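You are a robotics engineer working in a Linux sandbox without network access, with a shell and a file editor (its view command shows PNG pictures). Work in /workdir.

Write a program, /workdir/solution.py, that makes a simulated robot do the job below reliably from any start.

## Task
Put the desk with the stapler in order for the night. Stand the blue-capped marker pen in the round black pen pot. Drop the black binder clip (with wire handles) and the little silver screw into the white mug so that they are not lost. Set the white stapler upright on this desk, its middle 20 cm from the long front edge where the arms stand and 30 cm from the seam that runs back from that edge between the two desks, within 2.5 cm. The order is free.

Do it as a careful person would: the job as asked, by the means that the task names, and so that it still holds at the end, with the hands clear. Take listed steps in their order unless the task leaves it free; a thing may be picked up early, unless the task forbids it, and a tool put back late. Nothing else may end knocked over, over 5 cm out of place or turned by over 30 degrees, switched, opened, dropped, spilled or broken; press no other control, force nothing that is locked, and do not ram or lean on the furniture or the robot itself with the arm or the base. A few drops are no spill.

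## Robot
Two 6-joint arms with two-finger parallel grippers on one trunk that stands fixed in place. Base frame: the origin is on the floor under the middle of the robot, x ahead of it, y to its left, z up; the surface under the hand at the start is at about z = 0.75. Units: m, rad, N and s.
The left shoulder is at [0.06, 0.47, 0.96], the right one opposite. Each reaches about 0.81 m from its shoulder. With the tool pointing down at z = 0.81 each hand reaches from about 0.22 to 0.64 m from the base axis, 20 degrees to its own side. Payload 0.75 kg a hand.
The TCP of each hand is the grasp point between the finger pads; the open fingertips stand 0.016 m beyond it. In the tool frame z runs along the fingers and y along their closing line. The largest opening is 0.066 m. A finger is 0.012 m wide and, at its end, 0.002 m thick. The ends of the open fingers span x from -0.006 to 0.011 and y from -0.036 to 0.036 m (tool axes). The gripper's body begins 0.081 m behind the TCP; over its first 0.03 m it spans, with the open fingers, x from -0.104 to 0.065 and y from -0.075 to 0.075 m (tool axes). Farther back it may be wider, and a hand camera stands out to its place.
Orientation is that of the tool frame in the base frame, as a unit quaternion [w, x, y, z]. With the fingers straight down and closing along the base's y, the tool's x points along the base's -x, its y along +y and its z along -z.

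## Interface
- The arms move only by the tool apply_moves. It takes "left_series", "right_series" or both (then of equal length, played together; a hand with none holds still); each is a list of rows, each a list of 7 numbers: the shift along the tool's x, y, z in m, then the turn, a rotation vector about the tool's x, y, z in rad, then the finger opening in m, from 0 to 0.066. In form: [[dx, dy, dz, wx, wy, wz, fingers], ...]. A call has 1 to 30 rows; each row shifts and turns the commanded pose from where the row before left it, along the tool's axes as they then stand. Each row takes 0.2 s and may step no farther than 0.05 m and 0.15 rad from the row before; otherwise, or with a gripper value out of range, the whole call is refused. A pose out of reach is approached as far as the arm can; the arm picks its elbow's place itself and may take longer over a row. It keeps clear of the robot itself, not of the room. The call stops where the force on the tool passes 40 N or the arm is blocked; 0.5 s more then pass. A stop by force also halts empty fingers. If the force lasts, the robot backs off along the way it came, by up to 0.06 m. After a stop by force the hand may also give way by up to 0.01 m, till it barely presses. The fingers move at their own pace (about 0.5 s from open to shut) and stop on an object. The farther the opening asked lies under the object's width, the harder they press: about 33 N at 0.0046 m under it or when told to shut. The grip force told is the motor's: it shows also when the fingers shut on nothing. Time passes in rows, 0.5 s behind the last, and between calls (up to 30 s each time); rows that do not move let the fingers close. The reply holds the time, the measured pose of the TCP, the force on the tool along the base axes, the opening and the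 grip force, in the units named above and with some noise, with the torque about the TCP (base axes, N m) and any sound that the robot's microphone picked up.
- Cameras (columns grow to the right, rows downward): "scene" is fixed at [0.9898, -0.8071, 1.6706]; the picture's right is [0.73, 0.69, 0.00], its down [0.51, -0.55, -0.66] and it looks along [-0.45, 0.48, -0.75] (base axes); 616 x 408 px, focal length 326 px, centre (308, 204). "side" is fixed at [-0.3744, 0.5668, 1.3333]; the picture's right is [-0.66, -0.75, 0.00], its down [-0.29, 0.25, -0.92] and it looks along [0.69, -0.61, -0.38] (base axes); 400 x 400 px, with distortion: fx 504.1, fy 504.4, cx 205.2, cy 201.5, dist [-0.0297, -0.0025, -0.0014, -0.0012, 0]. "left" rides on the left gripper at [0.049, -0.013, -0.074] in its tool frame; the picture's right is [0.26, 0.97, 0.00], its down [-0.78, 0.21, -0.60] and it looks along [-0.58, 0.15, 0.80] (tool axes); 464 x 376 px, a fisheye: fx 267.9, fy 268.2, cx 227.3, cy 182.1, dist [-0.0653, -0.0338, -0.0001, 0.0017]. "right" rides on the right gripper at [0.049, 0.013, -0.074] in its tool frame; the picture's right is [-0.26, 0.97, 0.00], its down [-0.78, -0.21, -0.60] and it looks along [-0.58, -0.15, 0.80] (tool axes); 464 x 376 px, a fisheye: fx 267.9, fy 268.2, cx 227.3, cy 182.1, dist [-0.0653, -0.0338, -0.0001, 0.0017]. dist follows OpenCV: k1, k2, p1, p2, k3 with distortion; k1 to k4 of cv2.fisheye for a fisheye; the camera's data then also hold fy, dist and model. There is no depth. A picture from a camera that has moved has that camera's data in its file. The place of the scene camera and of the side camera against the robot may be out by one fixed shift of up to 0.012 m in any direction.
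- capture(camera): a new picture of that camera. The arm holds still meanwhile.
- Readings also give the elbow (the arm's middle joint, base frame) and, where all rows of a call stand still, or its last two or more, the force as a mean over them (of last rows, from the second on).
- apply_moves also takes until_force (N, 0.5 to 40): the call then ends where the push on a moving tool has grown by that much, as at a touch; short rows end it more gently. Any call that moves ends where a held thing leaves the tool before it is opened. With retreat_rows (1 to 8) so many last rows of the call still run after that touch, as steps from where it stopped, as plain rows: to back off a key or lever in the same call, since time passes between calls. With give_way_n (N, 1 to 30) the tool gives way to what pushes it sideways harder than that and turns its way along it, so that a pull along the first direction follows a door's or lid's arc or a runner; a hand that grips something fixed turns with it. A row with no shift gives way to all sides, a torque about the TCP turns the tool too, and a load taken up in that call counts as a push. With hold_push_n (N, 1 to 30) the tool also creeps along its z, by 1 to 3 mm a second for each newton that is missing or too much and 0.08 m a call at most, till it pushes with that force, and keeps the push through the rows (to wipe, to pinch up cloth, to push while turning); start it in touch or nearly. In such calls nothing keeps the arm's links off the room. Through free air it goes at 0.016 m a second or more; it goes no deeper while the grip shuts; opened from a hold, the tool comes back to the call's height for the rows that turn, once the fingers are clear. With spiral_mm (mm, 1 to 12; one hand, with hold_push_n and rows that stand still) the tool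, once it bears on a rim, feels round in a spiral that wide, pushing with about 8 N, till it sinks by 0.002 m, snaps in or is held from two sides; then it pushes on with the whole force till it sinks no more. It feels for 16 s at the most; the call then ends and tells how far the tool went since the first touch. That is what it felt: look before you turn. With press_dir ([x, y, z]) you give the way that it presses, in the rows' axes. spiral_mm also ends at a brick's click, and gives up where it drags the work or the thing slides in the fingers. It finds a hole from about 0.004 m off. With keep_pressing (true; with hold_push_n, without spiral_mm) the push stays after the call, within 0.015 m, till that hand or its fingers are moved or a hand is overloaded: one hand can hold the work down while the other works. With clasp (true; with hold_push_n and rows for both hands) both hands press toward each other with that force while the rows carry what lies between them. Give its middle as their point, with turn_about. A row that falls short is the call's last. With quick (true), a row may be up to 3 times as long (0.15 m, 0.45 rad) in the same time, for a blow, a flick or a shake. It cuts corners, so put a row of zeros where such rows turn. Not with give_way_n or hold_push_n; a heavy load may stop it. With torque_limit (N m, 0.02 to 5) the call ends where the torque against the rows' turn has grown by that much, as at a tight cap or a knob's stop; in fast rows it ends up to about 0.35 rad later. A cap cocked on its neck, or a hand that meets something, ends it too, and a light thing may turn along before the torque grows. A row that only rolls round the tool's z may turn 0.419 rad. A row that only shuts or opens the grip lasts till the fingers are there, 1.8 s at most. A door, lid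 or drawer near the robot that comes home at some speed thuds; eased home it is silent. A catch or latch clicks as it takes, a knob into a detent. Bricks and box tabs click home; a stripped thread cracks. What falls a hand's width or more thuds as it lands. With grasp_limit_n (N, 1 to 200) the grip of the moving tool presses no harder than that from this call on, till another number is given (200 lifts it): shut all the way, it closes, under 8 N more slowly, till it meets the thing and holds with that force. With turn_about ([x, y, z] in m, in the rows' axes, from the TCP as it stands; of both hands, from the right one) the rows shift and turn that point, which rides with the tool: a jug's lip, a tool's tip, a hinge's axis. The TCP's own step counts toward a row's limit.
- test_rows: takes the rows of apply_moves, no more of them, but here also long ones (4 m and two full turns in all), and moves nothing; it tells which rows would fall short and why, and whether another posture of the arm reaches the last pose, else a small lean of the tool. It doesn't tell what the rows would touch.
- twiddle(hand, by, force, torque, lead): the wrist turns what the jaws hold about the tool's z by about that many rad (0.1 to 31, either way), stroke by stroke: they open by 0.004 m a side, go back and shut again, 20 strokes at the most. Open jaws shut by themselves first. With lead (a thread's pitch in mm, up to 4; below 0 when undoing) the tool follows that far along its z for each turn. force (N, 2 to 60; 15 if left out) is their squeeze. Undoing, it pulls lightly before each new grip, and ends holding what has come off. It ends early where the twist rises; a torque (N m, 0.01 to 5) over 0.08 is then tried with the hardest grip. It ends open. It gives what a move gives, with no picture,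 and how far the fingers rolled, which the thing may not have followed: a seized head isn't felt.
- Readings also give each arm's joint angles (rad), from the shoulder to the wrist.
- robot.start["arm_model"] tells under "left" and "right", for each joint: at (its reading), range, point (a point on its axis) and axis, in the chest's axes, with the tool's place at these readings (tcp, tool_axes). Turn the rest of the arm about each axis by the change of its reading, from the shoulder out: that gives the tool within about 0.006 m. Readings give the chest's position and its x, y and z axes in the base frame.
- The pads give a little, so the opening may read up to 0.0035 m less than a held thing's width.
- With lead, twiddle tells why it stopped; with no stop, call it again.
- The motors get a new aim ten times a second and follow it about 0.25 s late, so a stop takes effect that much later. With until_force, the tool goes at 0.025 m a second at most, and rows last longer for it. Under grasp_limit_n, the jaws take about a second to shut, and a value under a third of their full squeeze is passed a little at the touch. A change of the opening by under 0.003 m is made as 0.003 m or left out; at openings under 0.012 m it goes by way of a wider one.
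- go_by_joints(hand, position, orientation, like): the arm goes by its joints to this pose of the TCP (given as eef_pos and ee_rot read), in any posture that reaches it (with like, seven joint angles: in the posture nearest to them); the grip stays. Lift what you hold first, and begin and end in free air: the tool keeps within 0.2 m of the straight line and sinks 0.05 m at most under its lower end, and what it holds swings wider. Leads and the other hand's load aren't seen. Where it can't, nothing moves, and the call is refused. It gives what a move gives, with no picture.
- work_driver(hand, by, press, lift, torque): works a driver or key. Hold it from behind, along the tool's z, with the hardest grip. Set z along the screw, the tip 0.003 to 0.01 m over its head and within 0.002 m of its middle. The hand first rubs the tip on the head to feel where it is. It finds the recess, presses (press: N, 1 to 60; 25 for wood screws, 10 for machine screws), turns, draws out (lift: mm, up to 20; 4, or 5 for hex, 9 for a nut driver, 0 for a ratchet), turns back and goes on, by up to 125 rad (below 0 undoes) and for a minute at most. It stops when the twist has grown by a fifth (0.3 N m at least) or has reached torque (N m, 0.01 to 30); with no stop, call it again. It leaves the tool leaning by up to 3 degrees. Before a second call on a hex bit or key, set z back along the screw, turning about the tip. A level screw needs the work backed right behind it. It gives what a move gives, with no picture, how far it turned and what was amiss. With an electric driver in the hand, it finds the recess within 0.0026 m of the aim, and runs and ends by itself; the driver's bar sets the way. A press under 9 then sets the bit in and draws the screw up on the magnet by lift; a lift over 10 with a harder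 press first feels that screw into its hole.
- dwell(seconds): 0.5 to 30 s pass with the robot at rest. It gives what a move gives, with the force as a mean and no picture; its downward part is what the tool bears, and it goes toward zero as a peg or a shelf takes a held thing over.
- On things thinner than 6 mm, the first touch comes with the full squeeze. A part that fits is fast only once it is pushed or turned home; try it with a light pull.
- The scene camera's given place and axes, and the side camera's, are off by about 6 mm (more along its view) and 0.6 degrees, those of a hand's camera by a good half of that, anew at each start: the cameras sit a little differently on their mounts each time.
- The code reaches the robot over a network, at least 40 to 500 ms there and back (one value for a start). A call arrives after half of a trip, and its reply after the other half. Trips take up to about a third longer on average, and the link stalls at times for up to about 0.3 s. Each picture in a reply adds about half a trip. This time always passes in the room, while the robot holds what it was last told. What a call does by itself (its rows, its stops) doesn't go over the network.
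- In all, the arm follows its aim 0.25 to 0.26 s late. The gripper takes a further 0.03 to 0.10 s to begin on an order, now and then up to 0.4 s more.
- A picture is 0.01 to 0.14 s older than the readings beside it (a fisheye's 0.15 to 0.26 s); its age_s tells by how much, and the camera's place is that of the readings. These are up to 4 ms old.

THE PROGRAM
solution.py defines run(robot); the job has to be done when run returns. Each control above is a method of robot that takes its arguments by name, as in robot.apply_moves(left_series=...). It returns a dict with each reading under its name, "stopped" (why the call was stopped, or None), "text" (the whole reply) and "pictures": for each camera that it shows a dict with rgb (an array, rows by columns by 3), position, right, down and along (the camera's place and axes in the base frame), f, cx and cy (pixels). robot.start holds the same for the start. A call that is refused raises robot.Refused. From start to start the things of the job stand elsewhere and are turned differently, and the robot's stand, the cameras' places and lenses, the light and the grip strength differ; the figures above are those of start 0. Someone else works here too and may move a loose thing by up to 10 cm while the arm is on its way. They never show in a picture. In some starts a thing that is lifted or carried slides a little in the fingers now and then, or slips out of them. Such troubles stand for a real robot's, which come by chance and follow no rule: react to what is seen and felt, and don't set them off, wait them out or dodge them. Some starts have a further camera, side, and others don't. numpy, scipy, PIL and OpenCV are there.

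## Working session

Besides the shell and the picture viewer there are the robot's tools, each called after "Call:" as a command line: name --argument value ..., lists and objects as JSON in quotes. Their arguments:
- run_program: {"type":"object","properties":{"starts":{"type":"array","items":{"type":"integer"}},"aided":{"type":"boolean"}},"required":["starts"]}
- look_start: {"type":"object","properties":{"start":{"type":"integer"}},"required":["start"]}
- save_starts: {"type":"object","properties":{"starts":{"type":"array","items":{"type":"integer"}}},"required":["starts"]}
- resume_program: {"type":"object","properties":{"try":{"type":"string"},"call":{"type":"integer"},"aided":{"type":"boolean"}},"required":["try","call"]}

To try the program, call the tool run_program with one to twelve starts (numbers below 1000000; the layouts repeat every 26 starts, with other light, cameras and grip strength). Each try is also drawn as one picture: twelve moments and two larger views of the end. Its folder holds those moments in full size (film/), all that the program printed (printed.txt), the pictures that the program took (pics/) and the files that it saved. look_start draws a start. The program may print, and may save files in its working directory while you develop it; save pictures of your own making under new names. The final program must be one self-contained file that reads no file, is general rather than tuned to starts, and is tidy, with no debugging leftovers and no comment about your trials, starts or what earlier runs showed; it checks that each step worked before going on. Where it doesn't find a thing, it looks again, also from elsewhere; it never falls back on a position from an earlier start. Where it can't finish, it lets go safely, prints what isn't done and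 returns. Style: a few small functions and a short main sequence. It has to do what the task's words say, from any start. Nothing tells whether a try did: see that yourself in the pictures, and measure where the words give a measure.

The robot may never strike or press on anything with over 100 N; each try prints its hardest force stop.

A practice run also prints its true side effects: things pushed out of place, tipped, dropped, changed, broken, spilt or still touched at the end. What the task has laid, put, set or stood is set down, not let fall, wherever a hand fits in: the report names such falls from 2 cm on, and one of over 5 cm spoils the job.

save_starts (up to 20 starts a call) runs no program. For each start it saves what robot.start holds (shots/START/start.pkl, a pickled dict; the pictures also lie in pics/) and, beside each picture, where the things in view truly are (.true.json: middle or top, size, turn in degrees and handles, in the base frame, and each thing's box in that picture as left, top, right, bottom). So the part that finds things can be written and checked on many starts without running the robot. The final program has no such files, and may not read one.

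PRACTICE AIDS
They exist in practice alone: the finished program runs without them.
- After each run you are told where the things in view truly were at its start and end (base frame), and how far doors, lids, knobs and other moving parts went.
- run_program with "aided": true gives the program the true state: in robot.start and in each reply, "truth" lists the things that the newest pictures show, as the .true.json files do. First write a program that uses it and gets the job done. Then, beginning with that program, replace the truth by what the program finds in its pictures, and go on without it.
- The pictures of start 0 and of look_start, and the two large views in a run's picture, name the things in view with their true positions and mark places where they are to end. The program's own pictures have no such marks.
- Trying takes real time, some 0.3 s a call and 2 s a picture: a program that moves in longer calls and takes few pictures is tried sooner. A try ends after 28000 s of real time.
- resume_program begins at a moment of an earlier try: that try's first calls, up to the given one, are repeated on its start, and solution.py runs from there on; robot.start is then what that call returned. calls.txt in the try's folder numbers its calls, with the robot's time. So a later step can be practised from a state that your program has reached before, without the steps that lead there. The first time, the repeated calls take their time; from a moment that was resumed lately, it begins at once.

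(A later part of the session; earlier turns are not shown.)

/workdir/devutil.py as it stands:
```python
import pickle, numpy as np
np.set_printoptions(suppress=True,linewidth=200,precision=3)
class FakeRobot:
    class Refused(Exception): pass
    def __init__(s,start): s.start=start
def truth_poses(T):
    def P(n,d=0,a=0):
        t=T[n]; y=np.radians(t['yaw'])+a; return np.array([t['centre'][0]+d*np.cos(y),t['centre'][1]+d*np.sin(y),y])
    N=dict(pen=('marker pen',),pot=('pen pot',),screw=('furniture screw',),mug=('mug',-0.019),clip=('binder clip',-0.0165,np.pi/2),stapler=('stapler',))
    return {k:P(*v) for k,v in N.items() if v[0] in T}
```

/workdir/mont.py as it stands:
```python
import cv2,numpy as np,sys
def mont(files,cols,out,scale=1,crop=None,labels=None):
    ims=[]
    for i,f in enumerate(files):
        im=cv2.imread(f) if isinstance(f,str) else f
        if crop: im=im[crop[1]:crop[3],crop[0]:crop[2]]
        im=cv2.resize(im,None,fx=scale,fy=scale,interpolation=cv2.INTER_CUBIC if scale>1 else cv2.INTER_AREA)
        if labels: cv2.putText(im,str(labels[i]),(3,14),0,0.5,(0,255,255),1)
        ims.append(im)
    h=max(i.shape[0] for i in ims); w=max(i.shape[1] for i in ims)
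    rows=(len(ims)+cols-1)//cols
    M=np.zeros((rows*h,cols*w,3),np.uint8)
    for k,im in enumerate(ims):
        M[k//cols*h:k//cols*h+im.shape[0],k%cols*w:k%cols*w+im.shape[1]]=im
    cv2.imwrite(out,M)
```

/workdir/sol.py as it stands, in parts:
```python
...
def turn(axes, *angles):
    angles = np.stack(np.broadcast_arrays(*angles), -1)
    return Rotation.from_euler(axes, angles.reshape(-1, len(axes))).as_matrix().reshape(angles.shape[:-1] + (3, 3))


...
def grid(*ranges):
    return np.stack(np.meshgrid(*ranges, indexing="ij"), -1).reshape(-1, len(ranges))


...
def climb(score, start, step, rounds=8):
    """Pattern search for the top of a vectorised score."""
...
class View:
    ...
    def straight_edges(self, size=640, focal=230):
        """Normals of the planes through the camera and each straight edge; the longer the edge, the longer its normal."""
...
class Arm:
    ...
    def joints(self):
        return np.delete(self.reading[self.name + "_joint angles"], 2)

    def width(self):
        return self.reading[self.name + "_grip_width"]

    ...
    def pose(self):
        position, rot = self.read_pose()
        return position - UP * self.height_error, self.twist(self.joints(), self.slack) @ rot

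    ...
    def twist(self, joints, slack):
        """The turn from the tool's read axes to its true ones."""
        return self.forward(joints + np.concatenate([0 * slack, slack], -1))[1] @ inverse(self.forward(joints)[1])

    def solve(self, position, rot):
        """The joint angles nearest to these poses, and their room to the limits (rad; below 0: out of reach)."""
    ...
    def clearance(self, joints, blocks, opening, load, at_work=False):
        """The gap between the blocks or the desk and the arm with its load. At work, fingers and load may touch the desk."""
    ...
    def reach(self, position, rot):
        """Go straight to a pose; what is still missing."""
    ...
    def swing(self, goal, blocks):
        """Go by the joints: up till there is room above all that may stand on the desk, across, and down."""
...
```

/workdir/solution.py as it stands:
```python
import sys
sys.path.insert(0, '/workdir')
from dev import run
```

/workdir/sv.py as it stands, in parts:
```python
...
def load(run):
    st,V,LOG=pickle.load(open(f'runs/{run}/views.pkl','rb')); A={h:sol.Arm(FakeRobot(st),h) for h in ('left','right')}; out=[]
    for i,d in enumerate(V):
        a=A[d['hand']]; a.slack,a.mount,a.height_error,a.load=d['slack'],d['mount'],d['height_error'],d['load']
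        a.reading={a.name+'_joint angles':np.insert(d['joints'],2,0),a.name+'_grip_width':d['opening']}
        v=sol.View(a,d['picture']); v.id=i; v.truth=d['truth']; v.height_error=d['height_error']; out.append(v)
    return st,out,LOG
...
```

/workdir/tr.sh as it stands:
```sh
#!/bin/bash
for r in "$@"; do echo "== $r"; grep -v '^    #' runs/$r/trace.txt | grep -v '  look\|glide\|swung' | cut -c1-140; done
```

Call:
run_program --starts '[1,9,0]' --aided true

```text
start 1: the program ran to its end; ended at 438 s after 356 calls; force stops 0; side effects: none; picture: runs/010_start1/film.png
truly, at the start (base frame, m): marker pen middle [0.261, -0.16, 0.759], turned -126.0 degrees; pen pot middle [0.479, -0.148, 0.799], turned 90.0 degrees; furniture screw middle [0.404, 0.201, 0.756], turned -28.0 degrees; mug middle [0.576, 0.278, 0.797], turned -12.0 degrees; binder clip middle [0.462, 0.131, 0.758], turned -125.0 degrees; stapler middle [0.617, 0.092, 0.763], turned -81.0 degrees; front right desk top [0.44, -0.15, 0.75], turned -90.0 degrees; stapler arm middle [0.617, 0.091, 0.792], turned to 0.0 degrees (shut 0.0, open 7.0); staple magazine middle [0.616, 0.094, 0.771], turned to -0.0 degrees (shut 0.0, open 6.0)
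truly, at the end (base frame, m): marker pen middle [0.481, -0.141, 0.822], turned -53.0 degrees; pen pot middle [0.479, -0.148, 0.799], turned 90.0 degrees; furniture screw middle [0.553, 0.303, 0.761], turned -107.0 degrees; mug middle [0.576, 0.278, 0.797], turned -12.0 degrees; binder clip middle [0.558, 0.273, 0.782], turned 94.0 degrees; stapler middle [0.35, 0.148, 0.763], turned -150.0 degrees; front right desk top [0.44, -0.15, 0.75], turned -90.0 degrees
truly, parts that move: stapler arm turns from 0 (shut) to 7 (open) degrees: 0 at the start, 0 to 0 on the way, 0 at the end; staple magazine turns from 0 (shut) to 6 (open) degrees: -0 at the start, -0 to -0 on the way, -0 at the end; ball head thumb screw turns from 0 (shut) to 180 (open) degrees: 0 at the start, 0 to 0 on the way, 0 at the end; phone stand cradle turns from 0 (shut) to 50 (open) degrees: 0 at the start, 0 to 0 on the way, 0 at the end; ball head camera plate turns from 0 (shut) to 120 (open) degrees: -0 at the start, -0 to -0 on the way, -0 at the end; clamp jaw slides from 0 (shut) to 32 (open) mm: -0 at the start, -0 to -0 on the way, -0 at the end
the fingers came down on something

start 9: the program ran to its end; ended at 594 s after 377 calls; force stops 0; side effects: none; picture: runs/010_start9/film.png
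truly, at the start (base frame, m): marker pen middle [0.36, -0.138, 0.759], turned -86.0 degrees; pen pot middle [0.557, -0.024, 0.799], turned -68.0 degrees; furniture screw middle [0.404, 0.309, 0.756], turned 62.0 degrees; mug middle [0.543, 0.41, 0.797], turned 163.0 degrees; binder clip middle [0.46, -0.02, 0.758], turned 95.0 degrees; stapler middle [0.672, 0.11, 0.763], turned -81.0 degrees; front right desk top [0.49, -0.15, 0.75], turned -90.0 degrees; stapler arm middle [0.672, 0.109, 0.792], turned to 0.0 degrees (shut 0.0, open 7.0); staple magazine middle [0.671, 0.112, 0.771], turned to -0.0 degrees (shut 0.0, open 6.0)
truly, at the end (base frame, m): marker pen middle [0.563, -0.019, 0.822], turned -104.0 degrees; pen pot middle [0.557, -0.024, 0.799], turned -68.0 degrees; mug middle [0.543, 0.41, 0.797], turned 163.0 degrees; binder clip middle [0.556, 0.399, 0.765], turned -152.0 degrees; stapler middle [0.41, 0.149, 0.763], turned -149.0 degrees; front right desk top [0.49, -0.15, 0.75], turned -90.0 degrees
truly, parts that move: stapler arm turns from 0 (shut) to 7 (open) degrees: 0 at the start, 0 to 0 on the way, 0 at the end; staple magazine turns from 0 (shut) to 6 (open) degrees: -0 at the start, -0 to -0 on the way, -0 at the end; ball head thumb screw turns from 0 (shut) to 180 (open) degrees: 0 at the start, 0 to 0 on the way, 0 at the end; ball head camera plate turns from 0 (shut) to 120 (open) degrees: -0 at the start, -0 to -0 on the way, -0 at the end; phone stand cradle turns from 0 (shut) to 50 (open) degrees: 0 at the start, 0 to 0 on the way, 0 at the end; clamp jaw slides from 0 (shut) to 32 (open) mm: -0 at the start, -0 to -0 on the way, -0 at the end
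the fingers came down on something

start 0: the program ran to its end; ended at 834 s after 520 calls; force stops 0; side effects: marker is still touched; picture: runs/010_start0/film.png
truly, at the start (base frame, m): marker pen middle [0.349, -0.049, 0.759], turned -33.0 degrees; pen pot middle [0.38, -0.264, 0.799], turned -50.0 degrees; furniture screw middle [0.312, 0.106, 0.756], turned -69.0 degrees; mug middle [0.344, 0.243, 0.797], turned 99.0 degrees; binder clip middle [0.451, -0.094, 0.758], turned 171.0 degrees; stapler middle [0.586, 0.076, 0.763], turned -80.0 degrees; front right desk top [0.39, -0.2, 0.75], turned -90.0 degrees; stapler arm middle [0.586, 0.074, 0.792], turned to 0.0 degrees (shut 0.0, open 7.0); staple magazine middle [0.586, 0.077, 0.771], turned to -0.0 degrees (shut 0.0, open 6.0); ball head thumb screw middle [0.646, 0.14, 0.768], turned to 0.0 degrees (shut 0.0, open 180.0); camera ball head middle [0.643, 0.111, 0.767], turned -90.0 degrees; ball head camera plate middle [0.667, 0.092, 0.767], turned to -0.0 degrees (shut 0.0, open 120.0); phone stand cradle middle [0.658, 0.012, 0.787], turned to 0.0 degrees (shut 0.0, open 50.0); phone stand middle [0.654, 0.009, 0.76], turned -81.0 degrees
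truly, at the end (base frame, m): marker pen middle [0.378, -0.237, 0.872], turned 175.0 degrees; pen pot middle [0.38, -0.263, 0.799], turned -52.0 degrees; furniture screw middle [0.312, 0.106, 0.756], turned -69.0 degrees; mug middle [0.344, 0.243, 0.797], turned 99.0 degrees; binder clip middle [0.451, -0.094, 0.758], turned 171.0 degrees; stapler middle [0.586, 0.076, 0.763], turned -80.0 degrees; front right desk top [0.39, -0.2, 0.75], turned -90.0 degrees; phone clamp middle [0.642, -0.346, 0.763], turned -91.0 degrees; clamp jaw middle [0.68, -0.347, 0.761], slid to -0.0 (shut 0.0, open 0.032); stapler arm middle [0.586, 0.074, 0.792], turned to 0.0 degrees (shut 0.0, open 7.0); phone stand cradle middle [0.658, 0.012, 0.787], turned to 0.0 degrees (shut 0.0, open 50.0); phone stand middle [0.654, 0.009, 0.76], turned -81.0 degrees; staple magazine middle [0.586, 0.077, 0.771], turned to -0.0 degrees (shut 0.0, open 6.0)
truly, parts that move: stapler arm turns from 0 (shut) to 7 (open) degrees: 0 at the start, 0 to 0 on the way, 0 at the end; staple magazine turns from 0 (shut) to 6 (open) degrees: -0 at the start, -0 to -0 on the way, -0 at the end; ball head thumb screw turns from 0 (shut) to 180 (open) degrees: 0 at the start, 0 to 0 on the way, 0 at the end; ball head camera plate turns from 0 (shut) to 120 (open) degrees: -0 at the start, -0 to -0 on the way, -0 at the end; phone stand cradle turns from 0 (shut) to 50 (open) degrees: 0 at the start, 0 to 0 on the way, 0 at the end; clamp jaw slides from 0 (shut) to 32 (open) mm: -0 at the start, -0 to -0 on the way, -0 at the end
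the right arm was stopped: stopped (right hand): the held thing left the tool; the commanded pose is now the measured one
the pen is not where it was
the right arm was stopped: stopped (right hand): the held thing left the tool; the commanded pose is now the measured one
the pen met something on its way down
the pen met something on its way down
the pen is not where it was
Traceback (most recent call last):
  File "/workdir/dev.py", line 59, in run
    try: sol.run(spy)
         ~~~~~~~^^^^^
  File "/workdir/sol.py", line 905, in run
    undone = [name for name in GRIPS if not put_away(desk, name)]
                                            ~~~~~~~~^^^^^^^^^^^^
  File "/workdir/dev.py", line 27, in g
    try: r=f(*a,**k)
           ~^^^^^^^^
  File "/workdir/sol.py", line 889, in put_away
    elif put_in(desk, name, hold):
         ~~~~~~^^^^^^^^^^^^^^^^^^
  File "/workdir/dev.py", line 27, in g
    try: r=f(*a,**k)
           ~^^^^^^^^
  File "/workdir/sol.py", line 846, in put_in
    let_go(arm, name, release.stops, release.rot, 0.02 if home == "pot" else 0)
    ~~~~~~^^^^^^^^^^^^^^^^^^^^^^^^^^^^^^^^^^^^^^^^^^^^^^^^^^^^^^^^^^^^^^^^^^^^^
  File "/workdir/sol.py", line 791, in let_go
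    arm.feel(stops[0] - beyond * UP, rot)
    ~~~~~~~~^^^^^^^^^^^^^^^^^^^^^^^^^^^^^
  File "/workdir/dev.py", line 27, in g
    try: r=f(*a,**k)
           ~^^^^^^^^
  File "/workdir/sol.py", line 431, in feel
    missing = self.reach(target + bias, rot) - bias
              ~~~~~~~~~~^^^^^^^^^^^^^^^^^^^^
  File "/workdir/dev.py", line 27, in g
    try: r=f(*a,**k)
           ~^^^^^^^^
  File "/workdir/sol.py", line 413, in reach
    self.command(self.robot.apply_moves, aims[-1], **{self.name + "_series": np.c_[shifts, turns, [self.fingers] * len(turns)].tolist()})
    ~~~~~~~~~~~~^^^^^^^^^^^^^^^^^^^^^^^^^^^^^^^^^^^^^^^^^^^^^^^^^^^^^^^^^^^^^^^^^^^^^^^^^^^^^^^^^^^^^^^^^^^^^^^^^^^^^^^^^^^^^^^^^^^^^^^^^
  File "/workdir/sol.py", line 396, in command
    self.reading = control(**arguments)
                   ~~~~~~~^^^^^^^^^^^^^
  File "/workdir/dev.py", line 12, in call
    if s.n>=BUDGET: raise RuntimeError('call budget')
                    ^^^^^^^^^^^^^^^^^^^^^^^^^^^^^^^^^
RuntimeError: call budget
```

```bash
cd /workdir && ./tr.sh 010_start0 | cut -c1-120 | grep -v 'find \(mug\|stapler\|clip\|screw\)\|handle'; ./tr.sh 010_start1 010_start9 | tail -n +1 | cut -c1-110 | grep -v 'feel False\|^seam\|^slack\|^handle\|PUT_AWAY'
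```

```text
== 010_start0
slack (-49,10,-9) mount (-14,51,34)
slack (-55,-7,28) mount (31,6,-28)
seam (401)
seam (702)
  find pot 0 12 -> (376,-268) 0 deg score 0.67 next 0.14 err (-4,-4) 0
  find pen 0 12 -> (347,-48) 326 deg score 0.85 next 0.59 err (-2,1) -1
seam (399)
seam (718)
PLAN pen right cost 0.40 point (-46,0,9) tilt -24 roll 0 (309,-23,770) None
  find pen 14 1 -> (347,-56) 327 deg score 0.67  err (-2,-7) -0
  feel False off (0,-0,-0) herr (0)
  find pen 15 1 -> (345,-54) 327 deg score 0.57  err (-4,-5) -0
  feel True off (0,1,14) herr (0)
PICKED pen w 15.6
RETRY in swing the right arm was stopped: stopped (right hand): the held thing left the tool; the commanded pose is now 
RETRY in put_in the right arm was stopped: stopped (right hand): the held thing left the tool; the commanded pose is now
BACKED OFF
  find pot 16 12 -> (376,-266) 0 deg score 0.66 next 0.12 err (-4,-2) 0
  find pen 16 12 -> (308,-14) 324 deg score 0.85 next 0.61 err (-2,0) 1
PLAN pen right cost 0.47 point (46,0,9) tilt -32 roll 0 (346,-41,770) None
  find pen 28 1 -> (308,2) 322 deg score 0.44  err (-2,16) -1
  feel False off (-0,-0,0) herr (-2)
  find pen 29 1 -> (302,-22) 348 deg score 0.40  err (-8,-8) 25
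RETRY in pick the pen is not where it was
BACKED OFF
  find pot 30 12 -> (375,-266) 0 deg score 0.67 next 0.13 err (-5,-2) 0
  find pen 30 12 -> (308,-14) 324 deg score 0.84 next 0.60 err (-2,-0) 1
PLAN pen right cost 0.17 point (46,0,9) tilt -16 roll -0 (344,-40,769) None
  find pen 42 1 -> (309,-9) 325 deg score 0.72  err (-1,5) 2
  feel False off (-0,-0,-2) herr (-2)
  find pen 43 1 -> (306,-6) 325 deg score 0.55  err (-4,8) 2
  feel True off (-0,-1,26) herr (-2)
PICKED pen w 16.6
RETRY in swing the right arm was stopped: stopped (right hand): the held thing left the tool; the commanded pose is now 
RETRY in put_in the right arm was stopped: stopped (right hand): the held thing left the tool; the commanded pose is now
BACKED OFF
  find pot 44 12 -> (376,-263) 0 deg score 0.54 next 0.15 err (-4,3) 0
  find pen 44 12 -> (476,-168) 44 deg score 0.79 next 0.42 err (-6,-3) -1
PLAN pen right cost 0.74 point (46,0,9) tilt 0 roll 0 (505,-139,767) None
  find pen 56 1 -> (484,-165) 45 deg score 0.82  err (2,0) -0
  feel False off (0,1,-1) herr (8)
  find pen 57 1 -> (484,-164) 42 deg score 0.62  err (2,1) -3
  feel True off (2,1,11) herr (8)
PICKED pen w 19.2
  find pot 58 1 -> (378,-263) 0 deg score 0.82  err (-2,3) 0
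  feel True off (1,-0,124) herr (3)
RETRY in put_in the pen met something on its way down
  feel True off (0,-2,29) herr (3)
SET_DOWN pen None
BACKED OFF
  find pot 59 12 -> (376,-268) 0 deg score 0.64 next 0.14 err (-3,-3) 0
  find pen 59 12 -> (476,-168) 41 deg score 0.81 next 0.43 err (-4,-1) 1
PLAN pen right cost 0.93 point (46,0,9) tilt 0 roll 0 (507,-142,767) None
  find pen 71 1 -> (480,-169) 41 deg score 0.86  err (0,-2) 1
  feel False off (0,-1,-3) herr (3)
  find pen 72 1 -> (482,-169) 40 deg score 0.85  err (2,-2) 0
  feel True off (1,1,16) herr (3)
PICKED pen w 16.6
  find pot 73 1 -> (376,-262) 0 deg score 0.80  err (-3,3) 0
  feel True off (1,-1,119) herr (3)
RETRY in put_in the pen met something on its way down
  feel True off (2,1,19) herr (3)
SET_DOWN pen None
BACKED OFF
  find pot 74 12 -> (376,-268) 0 deg score 0.66 next 0.14 err (-4,-3) 0
  find pen 74 12 -> (479,-166) 39 deg score 0.77 next 0.43 err (-5,-2) 0
PLAN pen right cost 1.19 point (-46,0,9) tilt 8 roll 0 (449,-191,767) None
  find pen 86 1 -> (482,-164) 39 deg score 0.80  err (-2,-0) 0
  feel False off (1,1,3) herr (3)
  find pen 87 1 -> (467,-130) 25 deg score 0.05  err (-30,117) 4
RETRY in pick the pen is not where it was
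BACKED OFF
  find pot 88 12 -> (376,-268) 0 deg score 0.64 next 0.13 err (-4,-3) 0
  find pen 88 12 -> (491,-247) 20 deg score 0.81 next 0.46 err (-6,0) -1
PLAN pen right cost 0.11 point (46,0,9) tilt 0 roll 0 (539,-229,767) None
  find pen 100 1 -> (495,-248) 22 deg score 0.78  err (-2,-1) 1
  feel False off (0,-1,-0) herr (3)
  find pen 101 1 -> (495,-249) 22 deg score 0.71  err (-2,-2) 1
  feel True off (1,1,15) herr (3)
PICKED pen w 14.2
  find pot 102 1 -> (381,-265) 0 deg score 0.76  err (1,-0) 0
Traceback (most recent call last):
  File "/workdir/dev.py", line 59, in run
    try: sol.run(spy)
         ~~~~~~~^^^^^
  File "/workdir/sol.py", line 905, in run
    undone = [name for name in GRIPS if not put_away(desk, name)]
                                            ~~~~~~~~^^^^^^^^^^^^
  File "/workdir/dev.py", line 27, in g
    try: r=f(*a,**k)
           ~^^^^^^^^
  File "/workdir/sol.py", line 889, in put_away
    elif put_in(desk, name, hold):
         ~~~~~~^^^^^^^^^^^^^^^^^^
  File "/workdir/dev.py", line 27, in g
    try: r=f(*a,**k)
           ~^^^^^^^^
  File "/workdir/sol.py", line 846, in put_in
    let_go(arm, name, release.stops, release.rot, 0.02 if home == "pot" else 0)
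    ~~~~~~^^^^^^^^^^^^^^^^^^^^^^^^^^^^^^^^^^^^^^^^^^^^^^^^^^^^^^^^^^^^^^^^^^^^^
  File "/workdir/sol.py", line 791, in let_go
    arm.feel(stops[0] - beyond * UP, rot)
    ~~~~~~~~^^^^^^^^^^^^^^^^^^^^^^^^^^^^^
  File "/workdir/dev.py", line 27, in g
    try: r=f(*a,**k)
           ~^^^^^^^^
  File "/workdir/sol.py", line 431, in feel
    missing = self.reach(target + bias, rot) - bias
              ~~~~~~~~~~^^^^^^^^^^^^^^^^^^^^
  File "/workdir/dev.py", line 27, in g
    try: r=f(*a,**k)
           ~^^^^^^^^
  File "/workdir/sol.py", line 413, in reach
    self.command(self.robot.apply_moves, aims[-1], **{self.name + "_series": np.c_[shifts, turns, [self.fingers] * len(t
    ~~~~~~~~~~~~^^^^^^^^^^^^^^^^^^^^^^^^^^^^^^^^^^^^^^^^^^^^^^^^^^^^^^^^^^^^^^^^^^^^^^^^^^^^^^^^^^^^^^^^^^^^^^^^^^^^^^^^
  File "/workdir/sol.py", line 396, in command
    self.reading = control(**arguments)
                   ~~~~~~~^^^^^^^^^^^^^
  File "/workdir/dev.py", line 12, in call
    if s.n>=BUDGET: raise RuntimeError('call budget')
                    ^^^^^^^^^^^^^^^^^^^^^^^^^^^^^^^^^
RuntimeError: call budget

end calls 520 clock 833.5 real 1277
== 010_start1
  find pot 0 12 -> (472,-152) 0 deg score 0.59 next 0.12 err (-7,-4) 0
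  find mug 0 12 -> (556,287) 0 deg score 0.87 next 0.45 err (-1,5) 0
  find stapler 0 12 -> (614,95) 280 deg score 0.70 next 0.38 err (-3,3) 1
  find pen 0 12 -> (257,-161) 234 deg score 0.84 next 0.53 err (-4,-1) -0
  find clip 0 12 -> (449,142) 325 deg score 0.89 next 0.57 err (1,2) -0
  find screw 0 12 -> (400,205) 0 deg score 0.74 next 0.43 err (-4,4) 0
PLAN pen right cost 2.18 point (-46,0,9) tilt -32 roll 10 (284,-120,773) None
  find pen 14 1 -> (258,-165) 235 deg score 0.63  err (-3,-5) 1
  find pen 15 1 -> (256,-170) 233 deg score 0.53  err (-5,-10) -1
  feel True off (-0,2,16) herr (0)
PICKED pen w 15.5
  find pot 16 1 -> (477,-154) 0 deg score 0.53  err (-2,-6) 0
  feel True off (1,0,9) herr (-0)
  find pot 17 1 -> (476,-152) 0 deg score 0.78  err (-3,-4) 0
  new 550
PUT_IN pen True
PLAN screw left cost 0.09 point (0,0,6) tilt 0 roll 0 (404,202,767) None
  find screw 18 1 -> (399,205) 0 deg score 0.64  err (-5,4) 0
  find screw 19 1 -> (400,205) 0 deg score 0.56  err (-4,4) 0
  feel True off (4,-1,16) herr (0)
PICKED screw w 11.1
  find mug 20 1 -> (560,283) 0 deg score 0.89  err (2,1) 0
  find mug 21 1 -> (558,283) 0 deg score 0.90  err (1,1) 0
  new 151
PUT_IN screw True
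PLAN clip left cost 0.14 point (-2,0,7) tilt -8 roll 0 (451,142,768) None
  find clip 22 1 -> (449,143) 325 deg score 0.86  err (1,3) -0
  find clip 23 1 -> (449,144) 324 deg score 0.86  err (1,3) -1
  feel True off (1,-1,16) herr (0)
PICKED clip w 31.0
  find mug 24 1 -> (559,283) 0 deg score 0.87  err (1,1) 0
  find mug 25 1 -> (557,281) 0 deg score 0.89  err (-0,-1) 0
  new 1328
PUT_IN clip True
  find stapler 26 3 -> (615,96) 279 deg score 0.78 next 0.33 err (-2,4) 0
PLAN stapler left cost 1.61 point (-10,0,17) tilt -32 roll 0 (613,106,776) None
  find stapler 29 1 -> (615,96) 278 deg score 0.46  err (-2,4) -1
  feel True off (0,-1,45) herr (-0)
RETRY in pick the fingers came down on something
BACKED OFF
  find pot 30 12 -> (477,-149) 0 deg score 0.44 next 0.14 err (-2,-1) 0
  find mug 30 12 -> (556,287) 0 deg score 0.87 next 0.38 err (-1,5) 0
  find stapler 30 12 -> (613,98) 281 deg score 0.74 next 0.34 err (-4,6) 2
  find stapler 42 3 -> (615,96) 279 deg score 0.77 next 0.33 err (-2,4) -0
PLAN stapler left cost 1.90 point (-10,0,17) tilt -32 roll 8 (612,106,776) None
  find stapler 45 1 -> (616,97) 281 deg score 0.46  err (-1,5) 2
  feel True off (1,-1,17) herr (-0)
PICKED stapler w 31.5
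  feel True off (3,-2,26) herr (0)
SET_DOWN stapler None
  find stapler 46 3 -> (350,155) 209 deg score 0.68 next 0.23 err (0,7) -1
end calls 356 clock 438.3 real 568
== 010_start9
  find pot 0 12 -> (559,-26) 0 deg score 0.53 next 0.18 err (2,-2) 0
  find mug 0 12 -> (564,405) 0 deg score 0.90 next 0.39 err (3,0) 0
  find stapler 0 12 -> (672,107) 279 deg score 0.81 next 0.54 err (0,-3) 0
  find pen 0 12 -> (361,-140) 274 deg score 0.86 next 0.53 err (1,-2) 0
  find clip 0 12 -> (475,-20) 184 deg score 0.81 next 0.50 err (-1,-2) -1
  find screw 0 12 -> (404,304) 0 deg score 0.75 next 0.69 err (-0,-5) 0
PLAN pen right cost 0.56 point (46,0,9) tilt -32 roll 0 (365,-186,770) None
  find pen 14 1 -> (363,-141) 273 deg score 0.65  err (3,-3) -1
  find pen 15 1 -> (363,-140) 274 deg score 0.48  err (3,-2) -0
  feel True off (1,0,17) herr (0)
PICKED pen w 18.8
  find pot 16 1 -> (558,-24) 0 deg score 0.73  err (1,0) 0
  feel True off (1,2,16) herr (1)
  find pot 17 1 -> (558,-24) 0 deg score 0.70  err (1,-0) 0
  new 508
PUT_IN pen True
PLAN screw left cost 0.09 point (0,0,6) tilt 0 roll 0 (408,301,767) None
  find screw 18 1 -> (401,306) 0 deg score 0.69  err (-3,-3) 0
  find screw 19 1 -> (400,306) 0 deg score 0.53  err (-4,-3) 0
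  feel True off (-0,0,16) herr (0)
PICKED screw w 9.9
  find mug 20 1 -> (562,404) 0 deg score 0.88  err (1,-1) 0
  find mug 21 1 -> (562,404) 0 deg score 0.88  err (1,-1) 0
  new 24
PUT_IN screw True
PLAN clip left cost 1.32 point (-2,0,7) tilt 32 roll 0 (466,-21,765) None
  find clip 22 1 -> (472,-31) 186 deg score 0.85  err (-4,-13) 1
  find clip 23 1 -> (471,-28) 188 deg score 0.87  err (-5,-9) 3
  feel True off (-3,2,23) herr (-0)
PICKED clip w 31.0
  find mug 24 1 -> (562,405) 0 deg score 0.89  err (1,1) 0
  find mug 25 1 -> (563,404) 0 deg score 0.89  err (2,-1) 0
  new 1568
PUT_IN clip True
  find stapler 26 3 -> (668,99) 280 deg score 0.80 next 0.35 err (-4,-11) 1
PLAN stapler left cost 3.42 point (-10,0,17) tilt 32 roll -16 (663,117,771) None
  find stapler 29 1 -> (666,101) 278 deg score 0.89  err (-6,-9) -1
  feel True off (1,-1,34) herr (6)
RETRY in pick the fingers came down on something
BACKED OFF
  find pot 30 12 -> (557,-25) 0 deg score 0.43 next 0.19 err (0,-1) 0
  find mug 30 12 -> (561,404) 0 deg score 0.90 next 0.39 err (0,-1) 0
  find stapler 30 12 -> (670,109) 280 deg score 0.79 next 0.47 err (-2,-1) 1
  find stapler 42 3 -> (668,99) 280 deg score 0.67 next 0.30 err (-4,-11) 1
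PLAN stapler left cost 3.41 point (-10,0,17) tilt -32 roll 22 (662,110,778) None
  find stapler 45 1 -> (669,102) 286 deg score 0.16  err (-3,-8) 7
  feel True off (3,-1,10) herr (6)
PICKED stapler w 31.3
  feel True off (3,-2,7) herr (0)
SET_DOWN stapler None
  find stapler 46 3 -> (411,144) 211 deg score 0.56 next 0.13 err (1,-5) -0
end calls 377 clock 593.3 real 726
```

```bash
cd /workdir && python sv.py 010_start0 15 28 29 43 57 58 73 102 && awk '/look 15 /,/look 16 /' runs/010_start0/trace.txt | grep -v miss | cut -c1-130 | head -24; awk '/look 43 /,/look 44 /' runs/010_start0/trace.txt | grep -v miss| cut -c1-130 | head -20;  awk '/look 58 /,/RETRY/' runs/010_start0/trace.txt | cut -c1-130 | head -24
```

```text
  look 15 right
  find pen 15 1 -> (345,-54) 327 deg score 0.57  err (-4,-5) -0
    #57 t97 apply r n2 d(3,2,-14) p (306,-31,794) F (-4,-9,-0) w 45.1  
  glide off (-1,-1,-0)
    #58 t98 apply r n2 d(1,-4,17) p (307,-31,790) F (2,6,5) w 45.1  
    #59 t99 apply r n2 d(4,0,2) p (306,-32,784) F (0,1,5) w 45.1  
    #60 t100 apply r n2 d(-2,2,4) p (305,-34,779) F (-7,-15,4) w 45.1  
    #61 t102 apply r n2 d(1,7,-1) p (308,-27,779) F (-8,-19,4) w 45.1  
    #62 t103 apply r n2 d(-5,0,-13) p (308,-30,774) F (8,18,-8) w 45.1  
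    #63 t104 apply r n2 d(9,-8,25) p (306,-30,770) F (-2,-4,4) w 45.1  
    #64 t105 apply r n2 d(-1,7,-1) p (308,-29,767) F (-6,-11,4) w 45.1  
    #65 t106 apply r n2 d(1,-3,-4) p (308,-29,767) F (9,20,3) w 44.9  
    #66 t108 apply r n2 d(3,-4,16) p (308,-28,767) F (1,6,15) w 45.4  
    #67 t109 apply r n2 d(-3,1,-6) p (308,-29,767) F (-6,-14,7) w 44.6  
  feel True off (0,1,14) herr (0)
    #68 t110 apply r n2 d(-6,6,-23) p (307,-30,767) F (2,4,-7) w 44.9  
  glide off (-0,-0,-1)
    #69 t112 apply r n3 d(0,0,0) p (307,-30,767) F (5,14,-2) w 15.6  
    #70 t113 apply r n4 d(-9,-3,-23) p (307,-31,791) F (8,21,-8) w 15.6  
  glide off (-1,-1,-2)
PICKED pen w 15.6
    #71 t115 go_by r n1 d(0,0,0) p (310,-24,931) F (2,5,7) w 0.0 stopped (right hand): the held thing left the tool; the commanded
RETRY in swing the right arm was stopped: stopped (right hand): the held thing left the tool; the commanded pose is now the measur
RETRY in put_in the right arm was stopped: stopped (right hand): the held thing left the tool; the commanded pose is now the measu
  look 43 right
  find pen 43 1 -> (306,-6) 325 deg score 0.55  err (-4,8) 2
    #172 t290 apply r n2 d(-11,-8,-21) p (341,-33,790) F (7,8,-7) w 45.1  
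  glide off (-1,-2,-2)
    #173 t291 apply r n2 d(2,2,5) p (342,-32,789) F (14,15,-6) w 45.1  
    #174 t292 apply r n2 d(9,9,25) p (340,-34,780) F (-2,-3,6) w 45.1  
    #175 t293 apply r n2 d(2,-3,-3) p (342,-33,779) F (-3,-3,4) w 45.1  
    #176 t295 apply r n2 d(0,2,10) p (342,-32,776) F (3,-1,9) w 44.4  
    #177 t296 apply r n2 d(1,-0,3) p (342,-32,776) F (-5,-9,12) w 44.2  
    #178 t297 apply r n2 d(1,-0,3) p (342,-32,776) F (1,-4,16) w 43.7  
    #179 t298 apply r n2 d(-3,-0,-7) p (342,-32,776) F (-12,-16,7) w 44.9  
  feel True off (-0,-1,26) herr (-2)
    #180 t299 apply r n2 d(-7,-8,-19) p (342,-30,778) F (3,2,-3) w 45.1  
  glide off (-0,1,1)
    #181 t301 apply r n3 d(0,0,0) p (342,-30,778) F (3,4,-0) w 16.6  
    #182 t302 apply r n4 d(-7,-1,-30) p (341,-33,799) F (3,5,-8) w 16.6  
    #183 t303 apply r n2 d(-7,-6,-5) p (342,-28,807) F (-2,-3,-8) w 16.6  
    #184 t304 apply r n2 d(8,7,7) p (342,-32,800) F (16,20,-6) w 16.6  
  glide off (0,-1,-2)
PICKED pen w 16.6
  look 58 right
  find pot 58 1 -> (378,-263) 0 deg score 0.82  err (-2,3) 0
    #254 t418 go_by r n1 d(0,0,0) p (405,-284,1026) F (-1,0,-9) w 19.0  
    #255 t421 go_by r n1 d(0,0,0) p (379,-271,1028) F (3,1,5) w 19.0  
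    #256 t422 go_by r n1 d(0,0,0) p (379,-271,984) F (4,1,6) w 19.0  
  swung to (379,-271,982)
    #257 t423 apply r n2 d(11,1,1) p (380,-271,983) F (12,-0,-7) w 19.0  
    # miss (3,4,9)
  glide off (-0,-0,-1)
    #258 t424 apply r n2 d(-15,-1,-2) p (380,-271,979) F (4,0,5) w 19.0  
    # miss (-2,0,6)
    #259 t425 apply r n2 d(-4,-0,-0) p (380,-271,975) F (3,-1,5) w 19.0  
    # miss (-6,1,0)
    #260 t426 apply r n2 d(-4,-0,-0) p (380,-271,974) F (2,-1,9) w 19.0  
    # miss (-9,5,-23)
    #261 t428 apply r n2 d(-4,-1,2) p (381,-271,973) F (5,-3,11) w 19.0  
    # miss (-22,2,-60)
    #262 t429 apply r n2 d(5,1,-0) p (381,-271,973) F (-6,0,8) w 19.0  
    # miss (3,-1,0)
  feel True off (1,-0,124) herr (3)
    #263 t430 apply r n2 d(21,-1,2) p (379,-271,982) F (13,-1,-8) w 19.0  
    # miss (7,6,20)
  glide off (-1,-1,-2)
RETRY in put_in the pen met something on its way down
```

View /workdir/v/a.png

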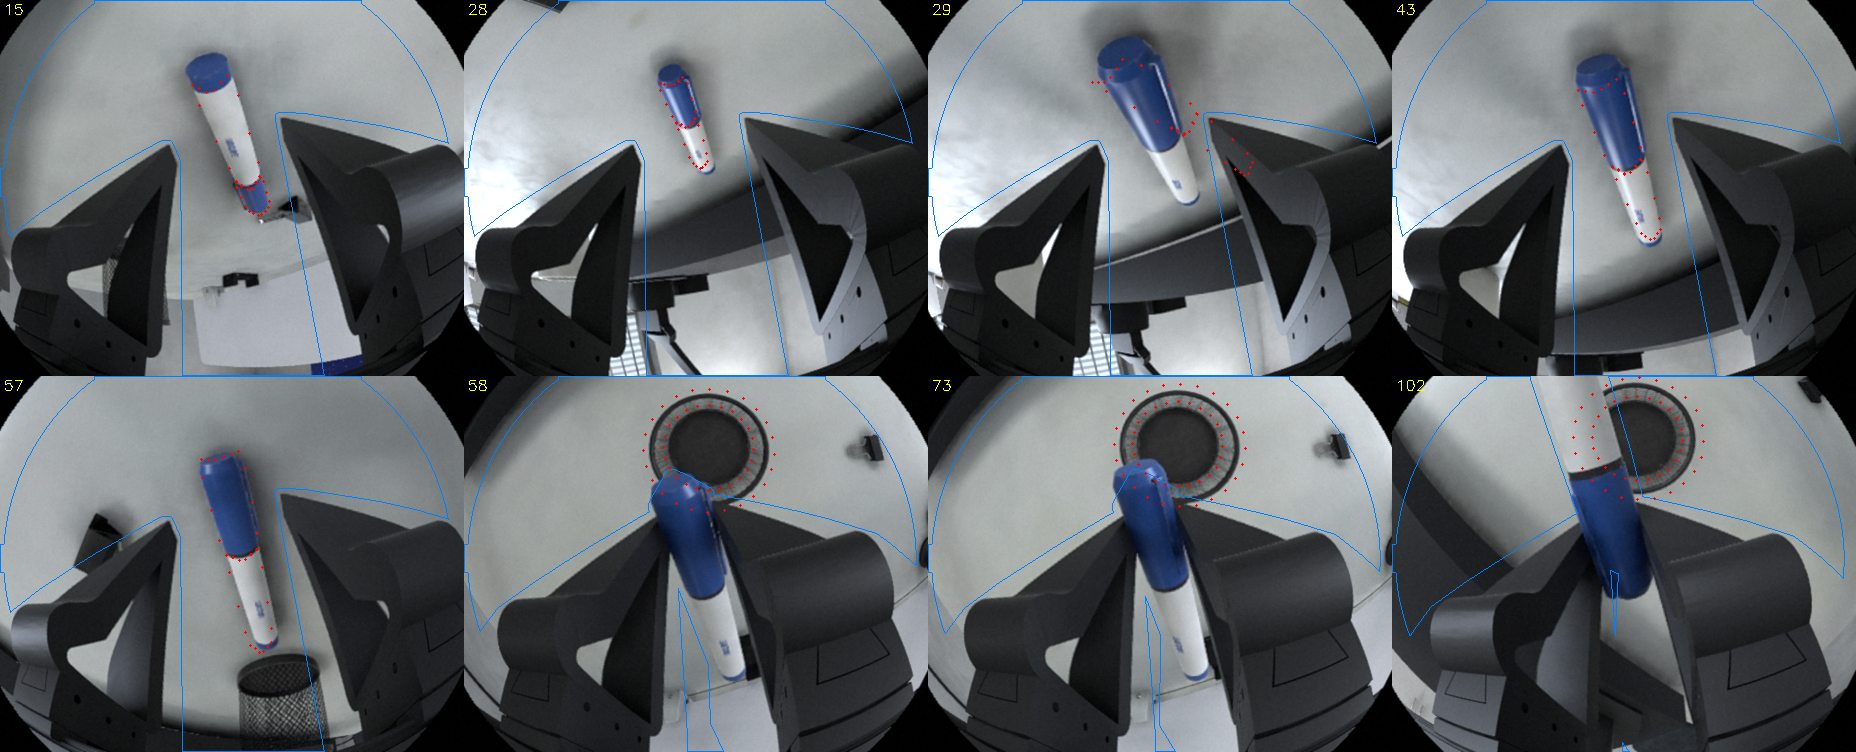

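```bash
cd /workdir && cat > t21.py <<'E'
# per-view residual rotation from straight edges
import sv,sol,sys
from devutil import *
from scipy.spatial.transform import Rotation as R
def resid(v):
    N=v.straight_edges(); L=np.linalg.norm(N,axis=1)
    if len(N)<3: return None
    N=N@v.arm.twist(v.joints,v.arm.slack).T
    def sq(w,width):
        a=np.abs(R.from_rotvec(w).as_matrix()@N.T).min(1)/L
        return np.exp(-(a/width)**2)@L-3*(w**2).sum(1)
    g=sol.grid(*[np.linspace(-0.15,0.15,13)]*3)
    w,s=sol.climb(lambda t:sq(t,0.012),g[sq(g,0.03).argmax()],0.01,10)
    M=R.from_rotvec(w).as_matrix()@N.T; ax=np.abs(M).argmin(0); ok=np.abs(M).min(0)/L<0.015
    return w,s,sq(np.zeros((1,3)),0.012)[0],[L[ok&(ax==k)].sum() for k in range(3)]
if __name__=='__main__':
    st,V,LOG=sv.load(sys.argv[1])
    for i in map(int,sys.argv[2:]):
        v=V[i]; r=resid(v)
        if r: print(i,v.arm.name[0],np.degrees(v.joints).round(),'rot(base)',np.degrees(r[0]).round(1),'s %.1f->%.1f'%(r[2],r[1]),np.round(r[3],1))
E
python t21.py 010_start0 6 7 8 9 10 11 14 15 28 29 42 43 56 57 58 71 73 86 100 102; cat fitmodel.py | head -40
```

```text
6 r [ 30.  -9. 106.  -5. 102. -15.] rot(base) [-0.3 -0.4 -0.4] s 1.7->2.0 [0.2 2.  0.1]
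7 r [ 34.  25.  61.  12. 111.  36.] rot(base) [-0.8 -0.1 -0.3] s 1.2->1.4 [0.3 1.3 0.2]
8 r [ 16.  27.  58. -10. 113. -31.] rot(base) [-0.1 -0.6  0.2] s 2.3->2.5 [0.3 2.3 0.1]
9 r [ 30.  26.  60. -18. 104. -63.] rot(base) [ 3.  -0.7  1.9] s 1.5->1.8 [0.1 1.7 0.2]
10 r [  22.   -8.  105.  -19.   76. -109.] rot(base) [ 0.6 -1.7  0.1] s 1.6->2.0 [0.  2.1 0.2]
11 r [ 55.  27.  58. -20.  98. -83.] rot(base) [0.1 1.4 0.3] s 1.6->1.8 [0.1 1.6 0.2]
14 r [ 72.  45.  63. -18.  81. 109.] rot(base) [ 1.4 -0.3  0.1] s 0.1->1.0 [0.  0.6 0.4]
15 r [ 68.  46.  72. -20.  70. 109.] rot(base) [ 1.1 -4.7  0.9] s 0.1->1.1 [0.1 0.5 0.5]
28 r [  38.   46.   68.   37.   79. -119.] rot(base) [-1.3  2.6  4.9] s 0.5->1.6 [0.3 1.3 0.3]
29 r [  44.   50.   72.   40.   69. -116.] rot(base) [-1.2  5.8  1. ] s 0.5->1.6 [0.  1.4 0.5]
42 r [  46.   41.   71.   22.   72. -107.] rot(base) [-2.8  1.4  7.6] s 0.7->1.5 [0.2 0.7 0.6]
43 r [  49.   47.   72.   23.   65. -107.] rot(base) [ 0.   1.1 -1.9] s 1.5->1.9 [0.  1.5 1. ]
56 r [ 35.  48.  53.   5.  80. 168.] rot(base) [-0.  -1.7 -0.2] s 0.8->1.1 [0.  0.6 0.5]
57 r [ 35.  55.  52.   5.  74. 167.] rot(base) [ 1.5 -6.1 -3. ] s 0.4->0.8 [0.1 0.4 0.5]
58 r [22. 16. 92. 12. 82. 33.] rot(base) [ 8.9 -7.3 10.5] s 0.1->0.3 [0.3 0.1 0.3]
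71 r [ 34.  48.  53.   5.  80. 171.] rot(base) [ 1.5 -3.9 -5.3] s 0.6->1.2 [0.  0.8 0.4]
73 r [21. 16. 93. 12. 82. 32.] rot(base) [ 8.8 -7.2 -8.6] s 0.2->0.4 [0.  0.3 0.3]
86 r [34. 40. 69.  5. 81. -8.] rot(base) [-0.3  3.9 -0. ] s 1.1->1.5 [0.  0.8 0.8]
100 r [25. 44. 62.  6. 76.  2.] rot(base) [3.2 0.8 3.4] s 1.5->1.9 [0.  1.9 0.4]
102 r [ 26.  -5. 119.  13.  58. 139.] rot(base) [-1.2  0.5  1.5] s 0.8->1.0 [0.1 1.1 0. ]
from gt2 import *
for run in sys.argv[1:]:
    st,L=pickle.load(open(f'runs/{run}/log.pkl','rb')); G=pickle.load(open(f'runs/{run}/gt.pkl','rb'))
    for h in ('left','right'):
        m=st['arm_model'][h]; rows=[]
        for l,(sc,x,nv) in zip(L,G):
            if l['h']!=h or sc>-55: continue
            p=l['c']['pictures'][h]; P,R,J,pt=fk(m,l['r'][h+'_joint angles'],jac=True)
            tt=x[3:]+np.cross(x[:3],P-p['position']); rows.append((J[:,[0,1,3,4,5,6]],R,x[:3],tt,P,l['q']))
        if len(rows)<4: continue
        W=np.array([r[2] for r in rows]); D=np.array([r[3] for r in rows])
        def fit(A,y):
            r=least_squares(lambda z:np.r_[A@z-y,z*0.05],np.zeros(A.shape[1]),loss='soft_l1',f_scale=0.005); return r.x,(A@r.x-y).reshape(-1,3)
        print(run,h,len(rows),'|w| median',np.degrees(np.median(np.linalg.norm(W,axis=1))).round(1),'tcp mean',(np.median(D,0)*1e3).round(0),'spread',(np.median(np.abs(D-np.median(D,0)),0)*1e3).round(1))
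        for name,A in dict(base=np.vstack([np.eye(3) for r in rows]),tool=np.vstack([r[1] for r in rows]),both=np.vstack([np.c_[np.eye(3),r[1]] for r in rows]),joints=np.vstack([r[0][3:] for r in rows]),jt=np.vstack([np.c_[r[0][3:],r[1][:,:2]] for r in rows])).items():
            z,res=fit(A,W.ravel()); print('   ',name,np.degrees(z).round(1),'res',np.degrees(np.median(np.linalg.norm(res,axis=1))).round(2))
```

```bash
cd /workdir && grep -B3 'PICKED stapler' runs/010_start1/trace.txt runs/010_start9/trace.txt | cut -c1-130; head -3 runs/010_start1/calls.txt; cat > exp_err.py <<'E'
import pickle, numpy as np, sol
def run(robot):
    st=pickle.load(open('/workdir/shots/0/start.pkl','rb')); now=robot.start
    class R:
        start=st; Refused=robot.Refused
        def __getattr__(s,n): return getattr(robot,n)
    a=sol.Arm(R(),'left'); a.reading=now; a.aim=a.joints(); a.fingers=0.0
    a.load=np.array([[x,0,0,0.04] for x in (-0.05,0,0.05)])
    blocks=[sol.PLATE,*sol.BASES,*sol.UNEXPLORED]
    p,r=a.pose(); a.reach(p+[-0.06,0,0.06],r); a.reach(p+[-0.14,0.03,0.2],r)
    rng=np.random.default_rng(1); J=[]
    while len(J)<48:
        pos=np.array([rng.uniform(0.25,0.6),rng.uniform(-0.05,0.45),rng.uniform(0.95,1.05)])
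        rot=sol.turn('ZY',rng.uniform(-np.pi,np.pi),rng.choice([rng.uniform(-0.6,0.6),rng.uniform(-1.5,1.5)]))@sol.DOWN
        j,room=a.solve(pos,rot)
        if room>0.15 and a.clearance(j,blocks,0.03,a.load)>0.03: J.append(j)
    out=[]
    while J:
        k=int(np.argmin([abs(j-a.joints()).sum() for j in J])); j=J.pop(k)
        try: a.swing(j,blocks)
        except sol.Retry as e:
            print(e)
            if a.width()<0.02: break
        c=robot.capture(camera='left')
        out.append(dict(reading={k:v for k,v in a.reading.items() if k not in('pictures','truth')},truth=c.get('truth')))
    pickle.dump(out,open('err.pkl','wb')); print(len(out))
E
cp solution.py stub.py; printf "import sys\nsys.path.insert(0, '/workdir')\nfrom exp_err import run\n" > solution.py; python - <<'E'
import pickle,numpy as np
for s in (0,1,9):
    st=pickle.load(open(f'/workdir/shots/{s}/start.pkl','rb')); print(st['chest position'],np.round(st['arm_model']['left']['point'][1],4))
E
```

```text
runs/010_start1/trace.txt-    #331 t407 apply l n4 d(-16,10,-26) p (612,106,802) F (-2,1,-11) w 31.5  
runs/010_start1/trace.txt-    # miss (8,-3,2)
runs/010_start1/trace.txt-  glide off (-1,0,-0)
runs/010_start1/trace.txt:PICKED stapler w 31.5
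--
runs/010_start9/trace.txt-    #350 t552 apply l n4 d(-31,42,-53) p (663,112,805) F (28,-14,-9) w 31.3  
runs/010_start9/trace.txt-    # miss (-13,-18,-10)
runs/010_start9/trace.txt-  glide off (1,2,1)
runs/010_start9/trace.txt:PICKED stapler w 31.3
1 2.0 s go_by_joints
2 3.5 s go_by_joints
3 3.6 s capture
[0.0001, 0.0001, 0.9599] [0.06 0.47 0.  ]
[0.0001, 0.0, 0.96] [0.06 0.47 0.  ]
[0.0, 0.0001, 0.9598] [0.06 0.47 0.  ]
```

Call:
resume_program --try "010_start9" --call 350 --aided true

```text
start 9: the program ran to its end; ended at 688 s after 106 calls; force stops 0; side effects: stapler is still touched; picture: runs/011_start9/film.png
truly, at the start (base frame, m): marker pen middle [0.36, -0.138, 0.759], turned -86.0 degrees; pen pot middle [0.557, -0.024, 0.799], turned -68.0 degrees; furniture screw middle [0.404, 0.309, 0.756], turned 62.0 degrees; mug middle [0.543, 0.41, 0.797], turned 163.0 degrees; binder clip middle [0.46, -0.02, 0.758], turned 95.0 degrees; stapler middle [0.672, 0.11, 0.763], turned -81.0 degrees; front right desk top [0.49, -0.15, 0.75], turned -90.0 degrees; stapler arm middle [0.672, 0.109, 0.792], turned to 0.0 degrees (shut 0.0, open 7.0); staple magazine middle [0.671, 0.112, 0.771], turned to -0.0 degrees (shut 0.0, open 6.0)
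truly, at the end (base frame, m): marker pen middle [0.563, -0.019, 0.822], turned -104.0 degrees; pen pot middle [0.557, -0.024, 0.799], turned -68.0 degrees; mug middle [0.543, 0.41, 0.797], turned 163.0 degrees; binder clip middle [0.556, 0.399, 0.765], turned -152.0 degrees; stapler middle [0.276, 0.089, 1.018], turned 75.0 degrees; front right desk top [0.49, -0.15, 0.75], turned -90.0 degrees; staple magazine middle [0.276, 0.088, 1.026], turned to -0.0 degrees (shut 0.0, open 6.0); stapler arm middle [0.278, 0.094, 1.047], turned to 0.0 degrees (shut 0.0, open 7.0)
truly, parts that move: stapler arm turns from 0 (shut) to 7 (open) degrees: 0 at the start, 0 to 0 on the way, 0 at the end; staple magazine turns from 0 (shut) to 6 (open) degrees: -0 at the start, -0 to -0 on the way, -0 at the end; ball head camera plate turns from 0 (shut) to 120 (open) degrees: -0 at the start, -0 to -0 on the way, -0 at the end; phone stand cradle turns from 0 (shut) to 50 (open) degrees: 0 at the start, 0 to 0 on the way, 0 at the end; clamp jaw slides from 0 (shut) to 32 (open) mm: -0 at the start, -0 to -0 on the way, -0 at the end; ball head thumb screw turns from 0 (shut) to 180 (open) degrees: 0 at the start, 0 to 0 on the way, 0 at the end
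48
```

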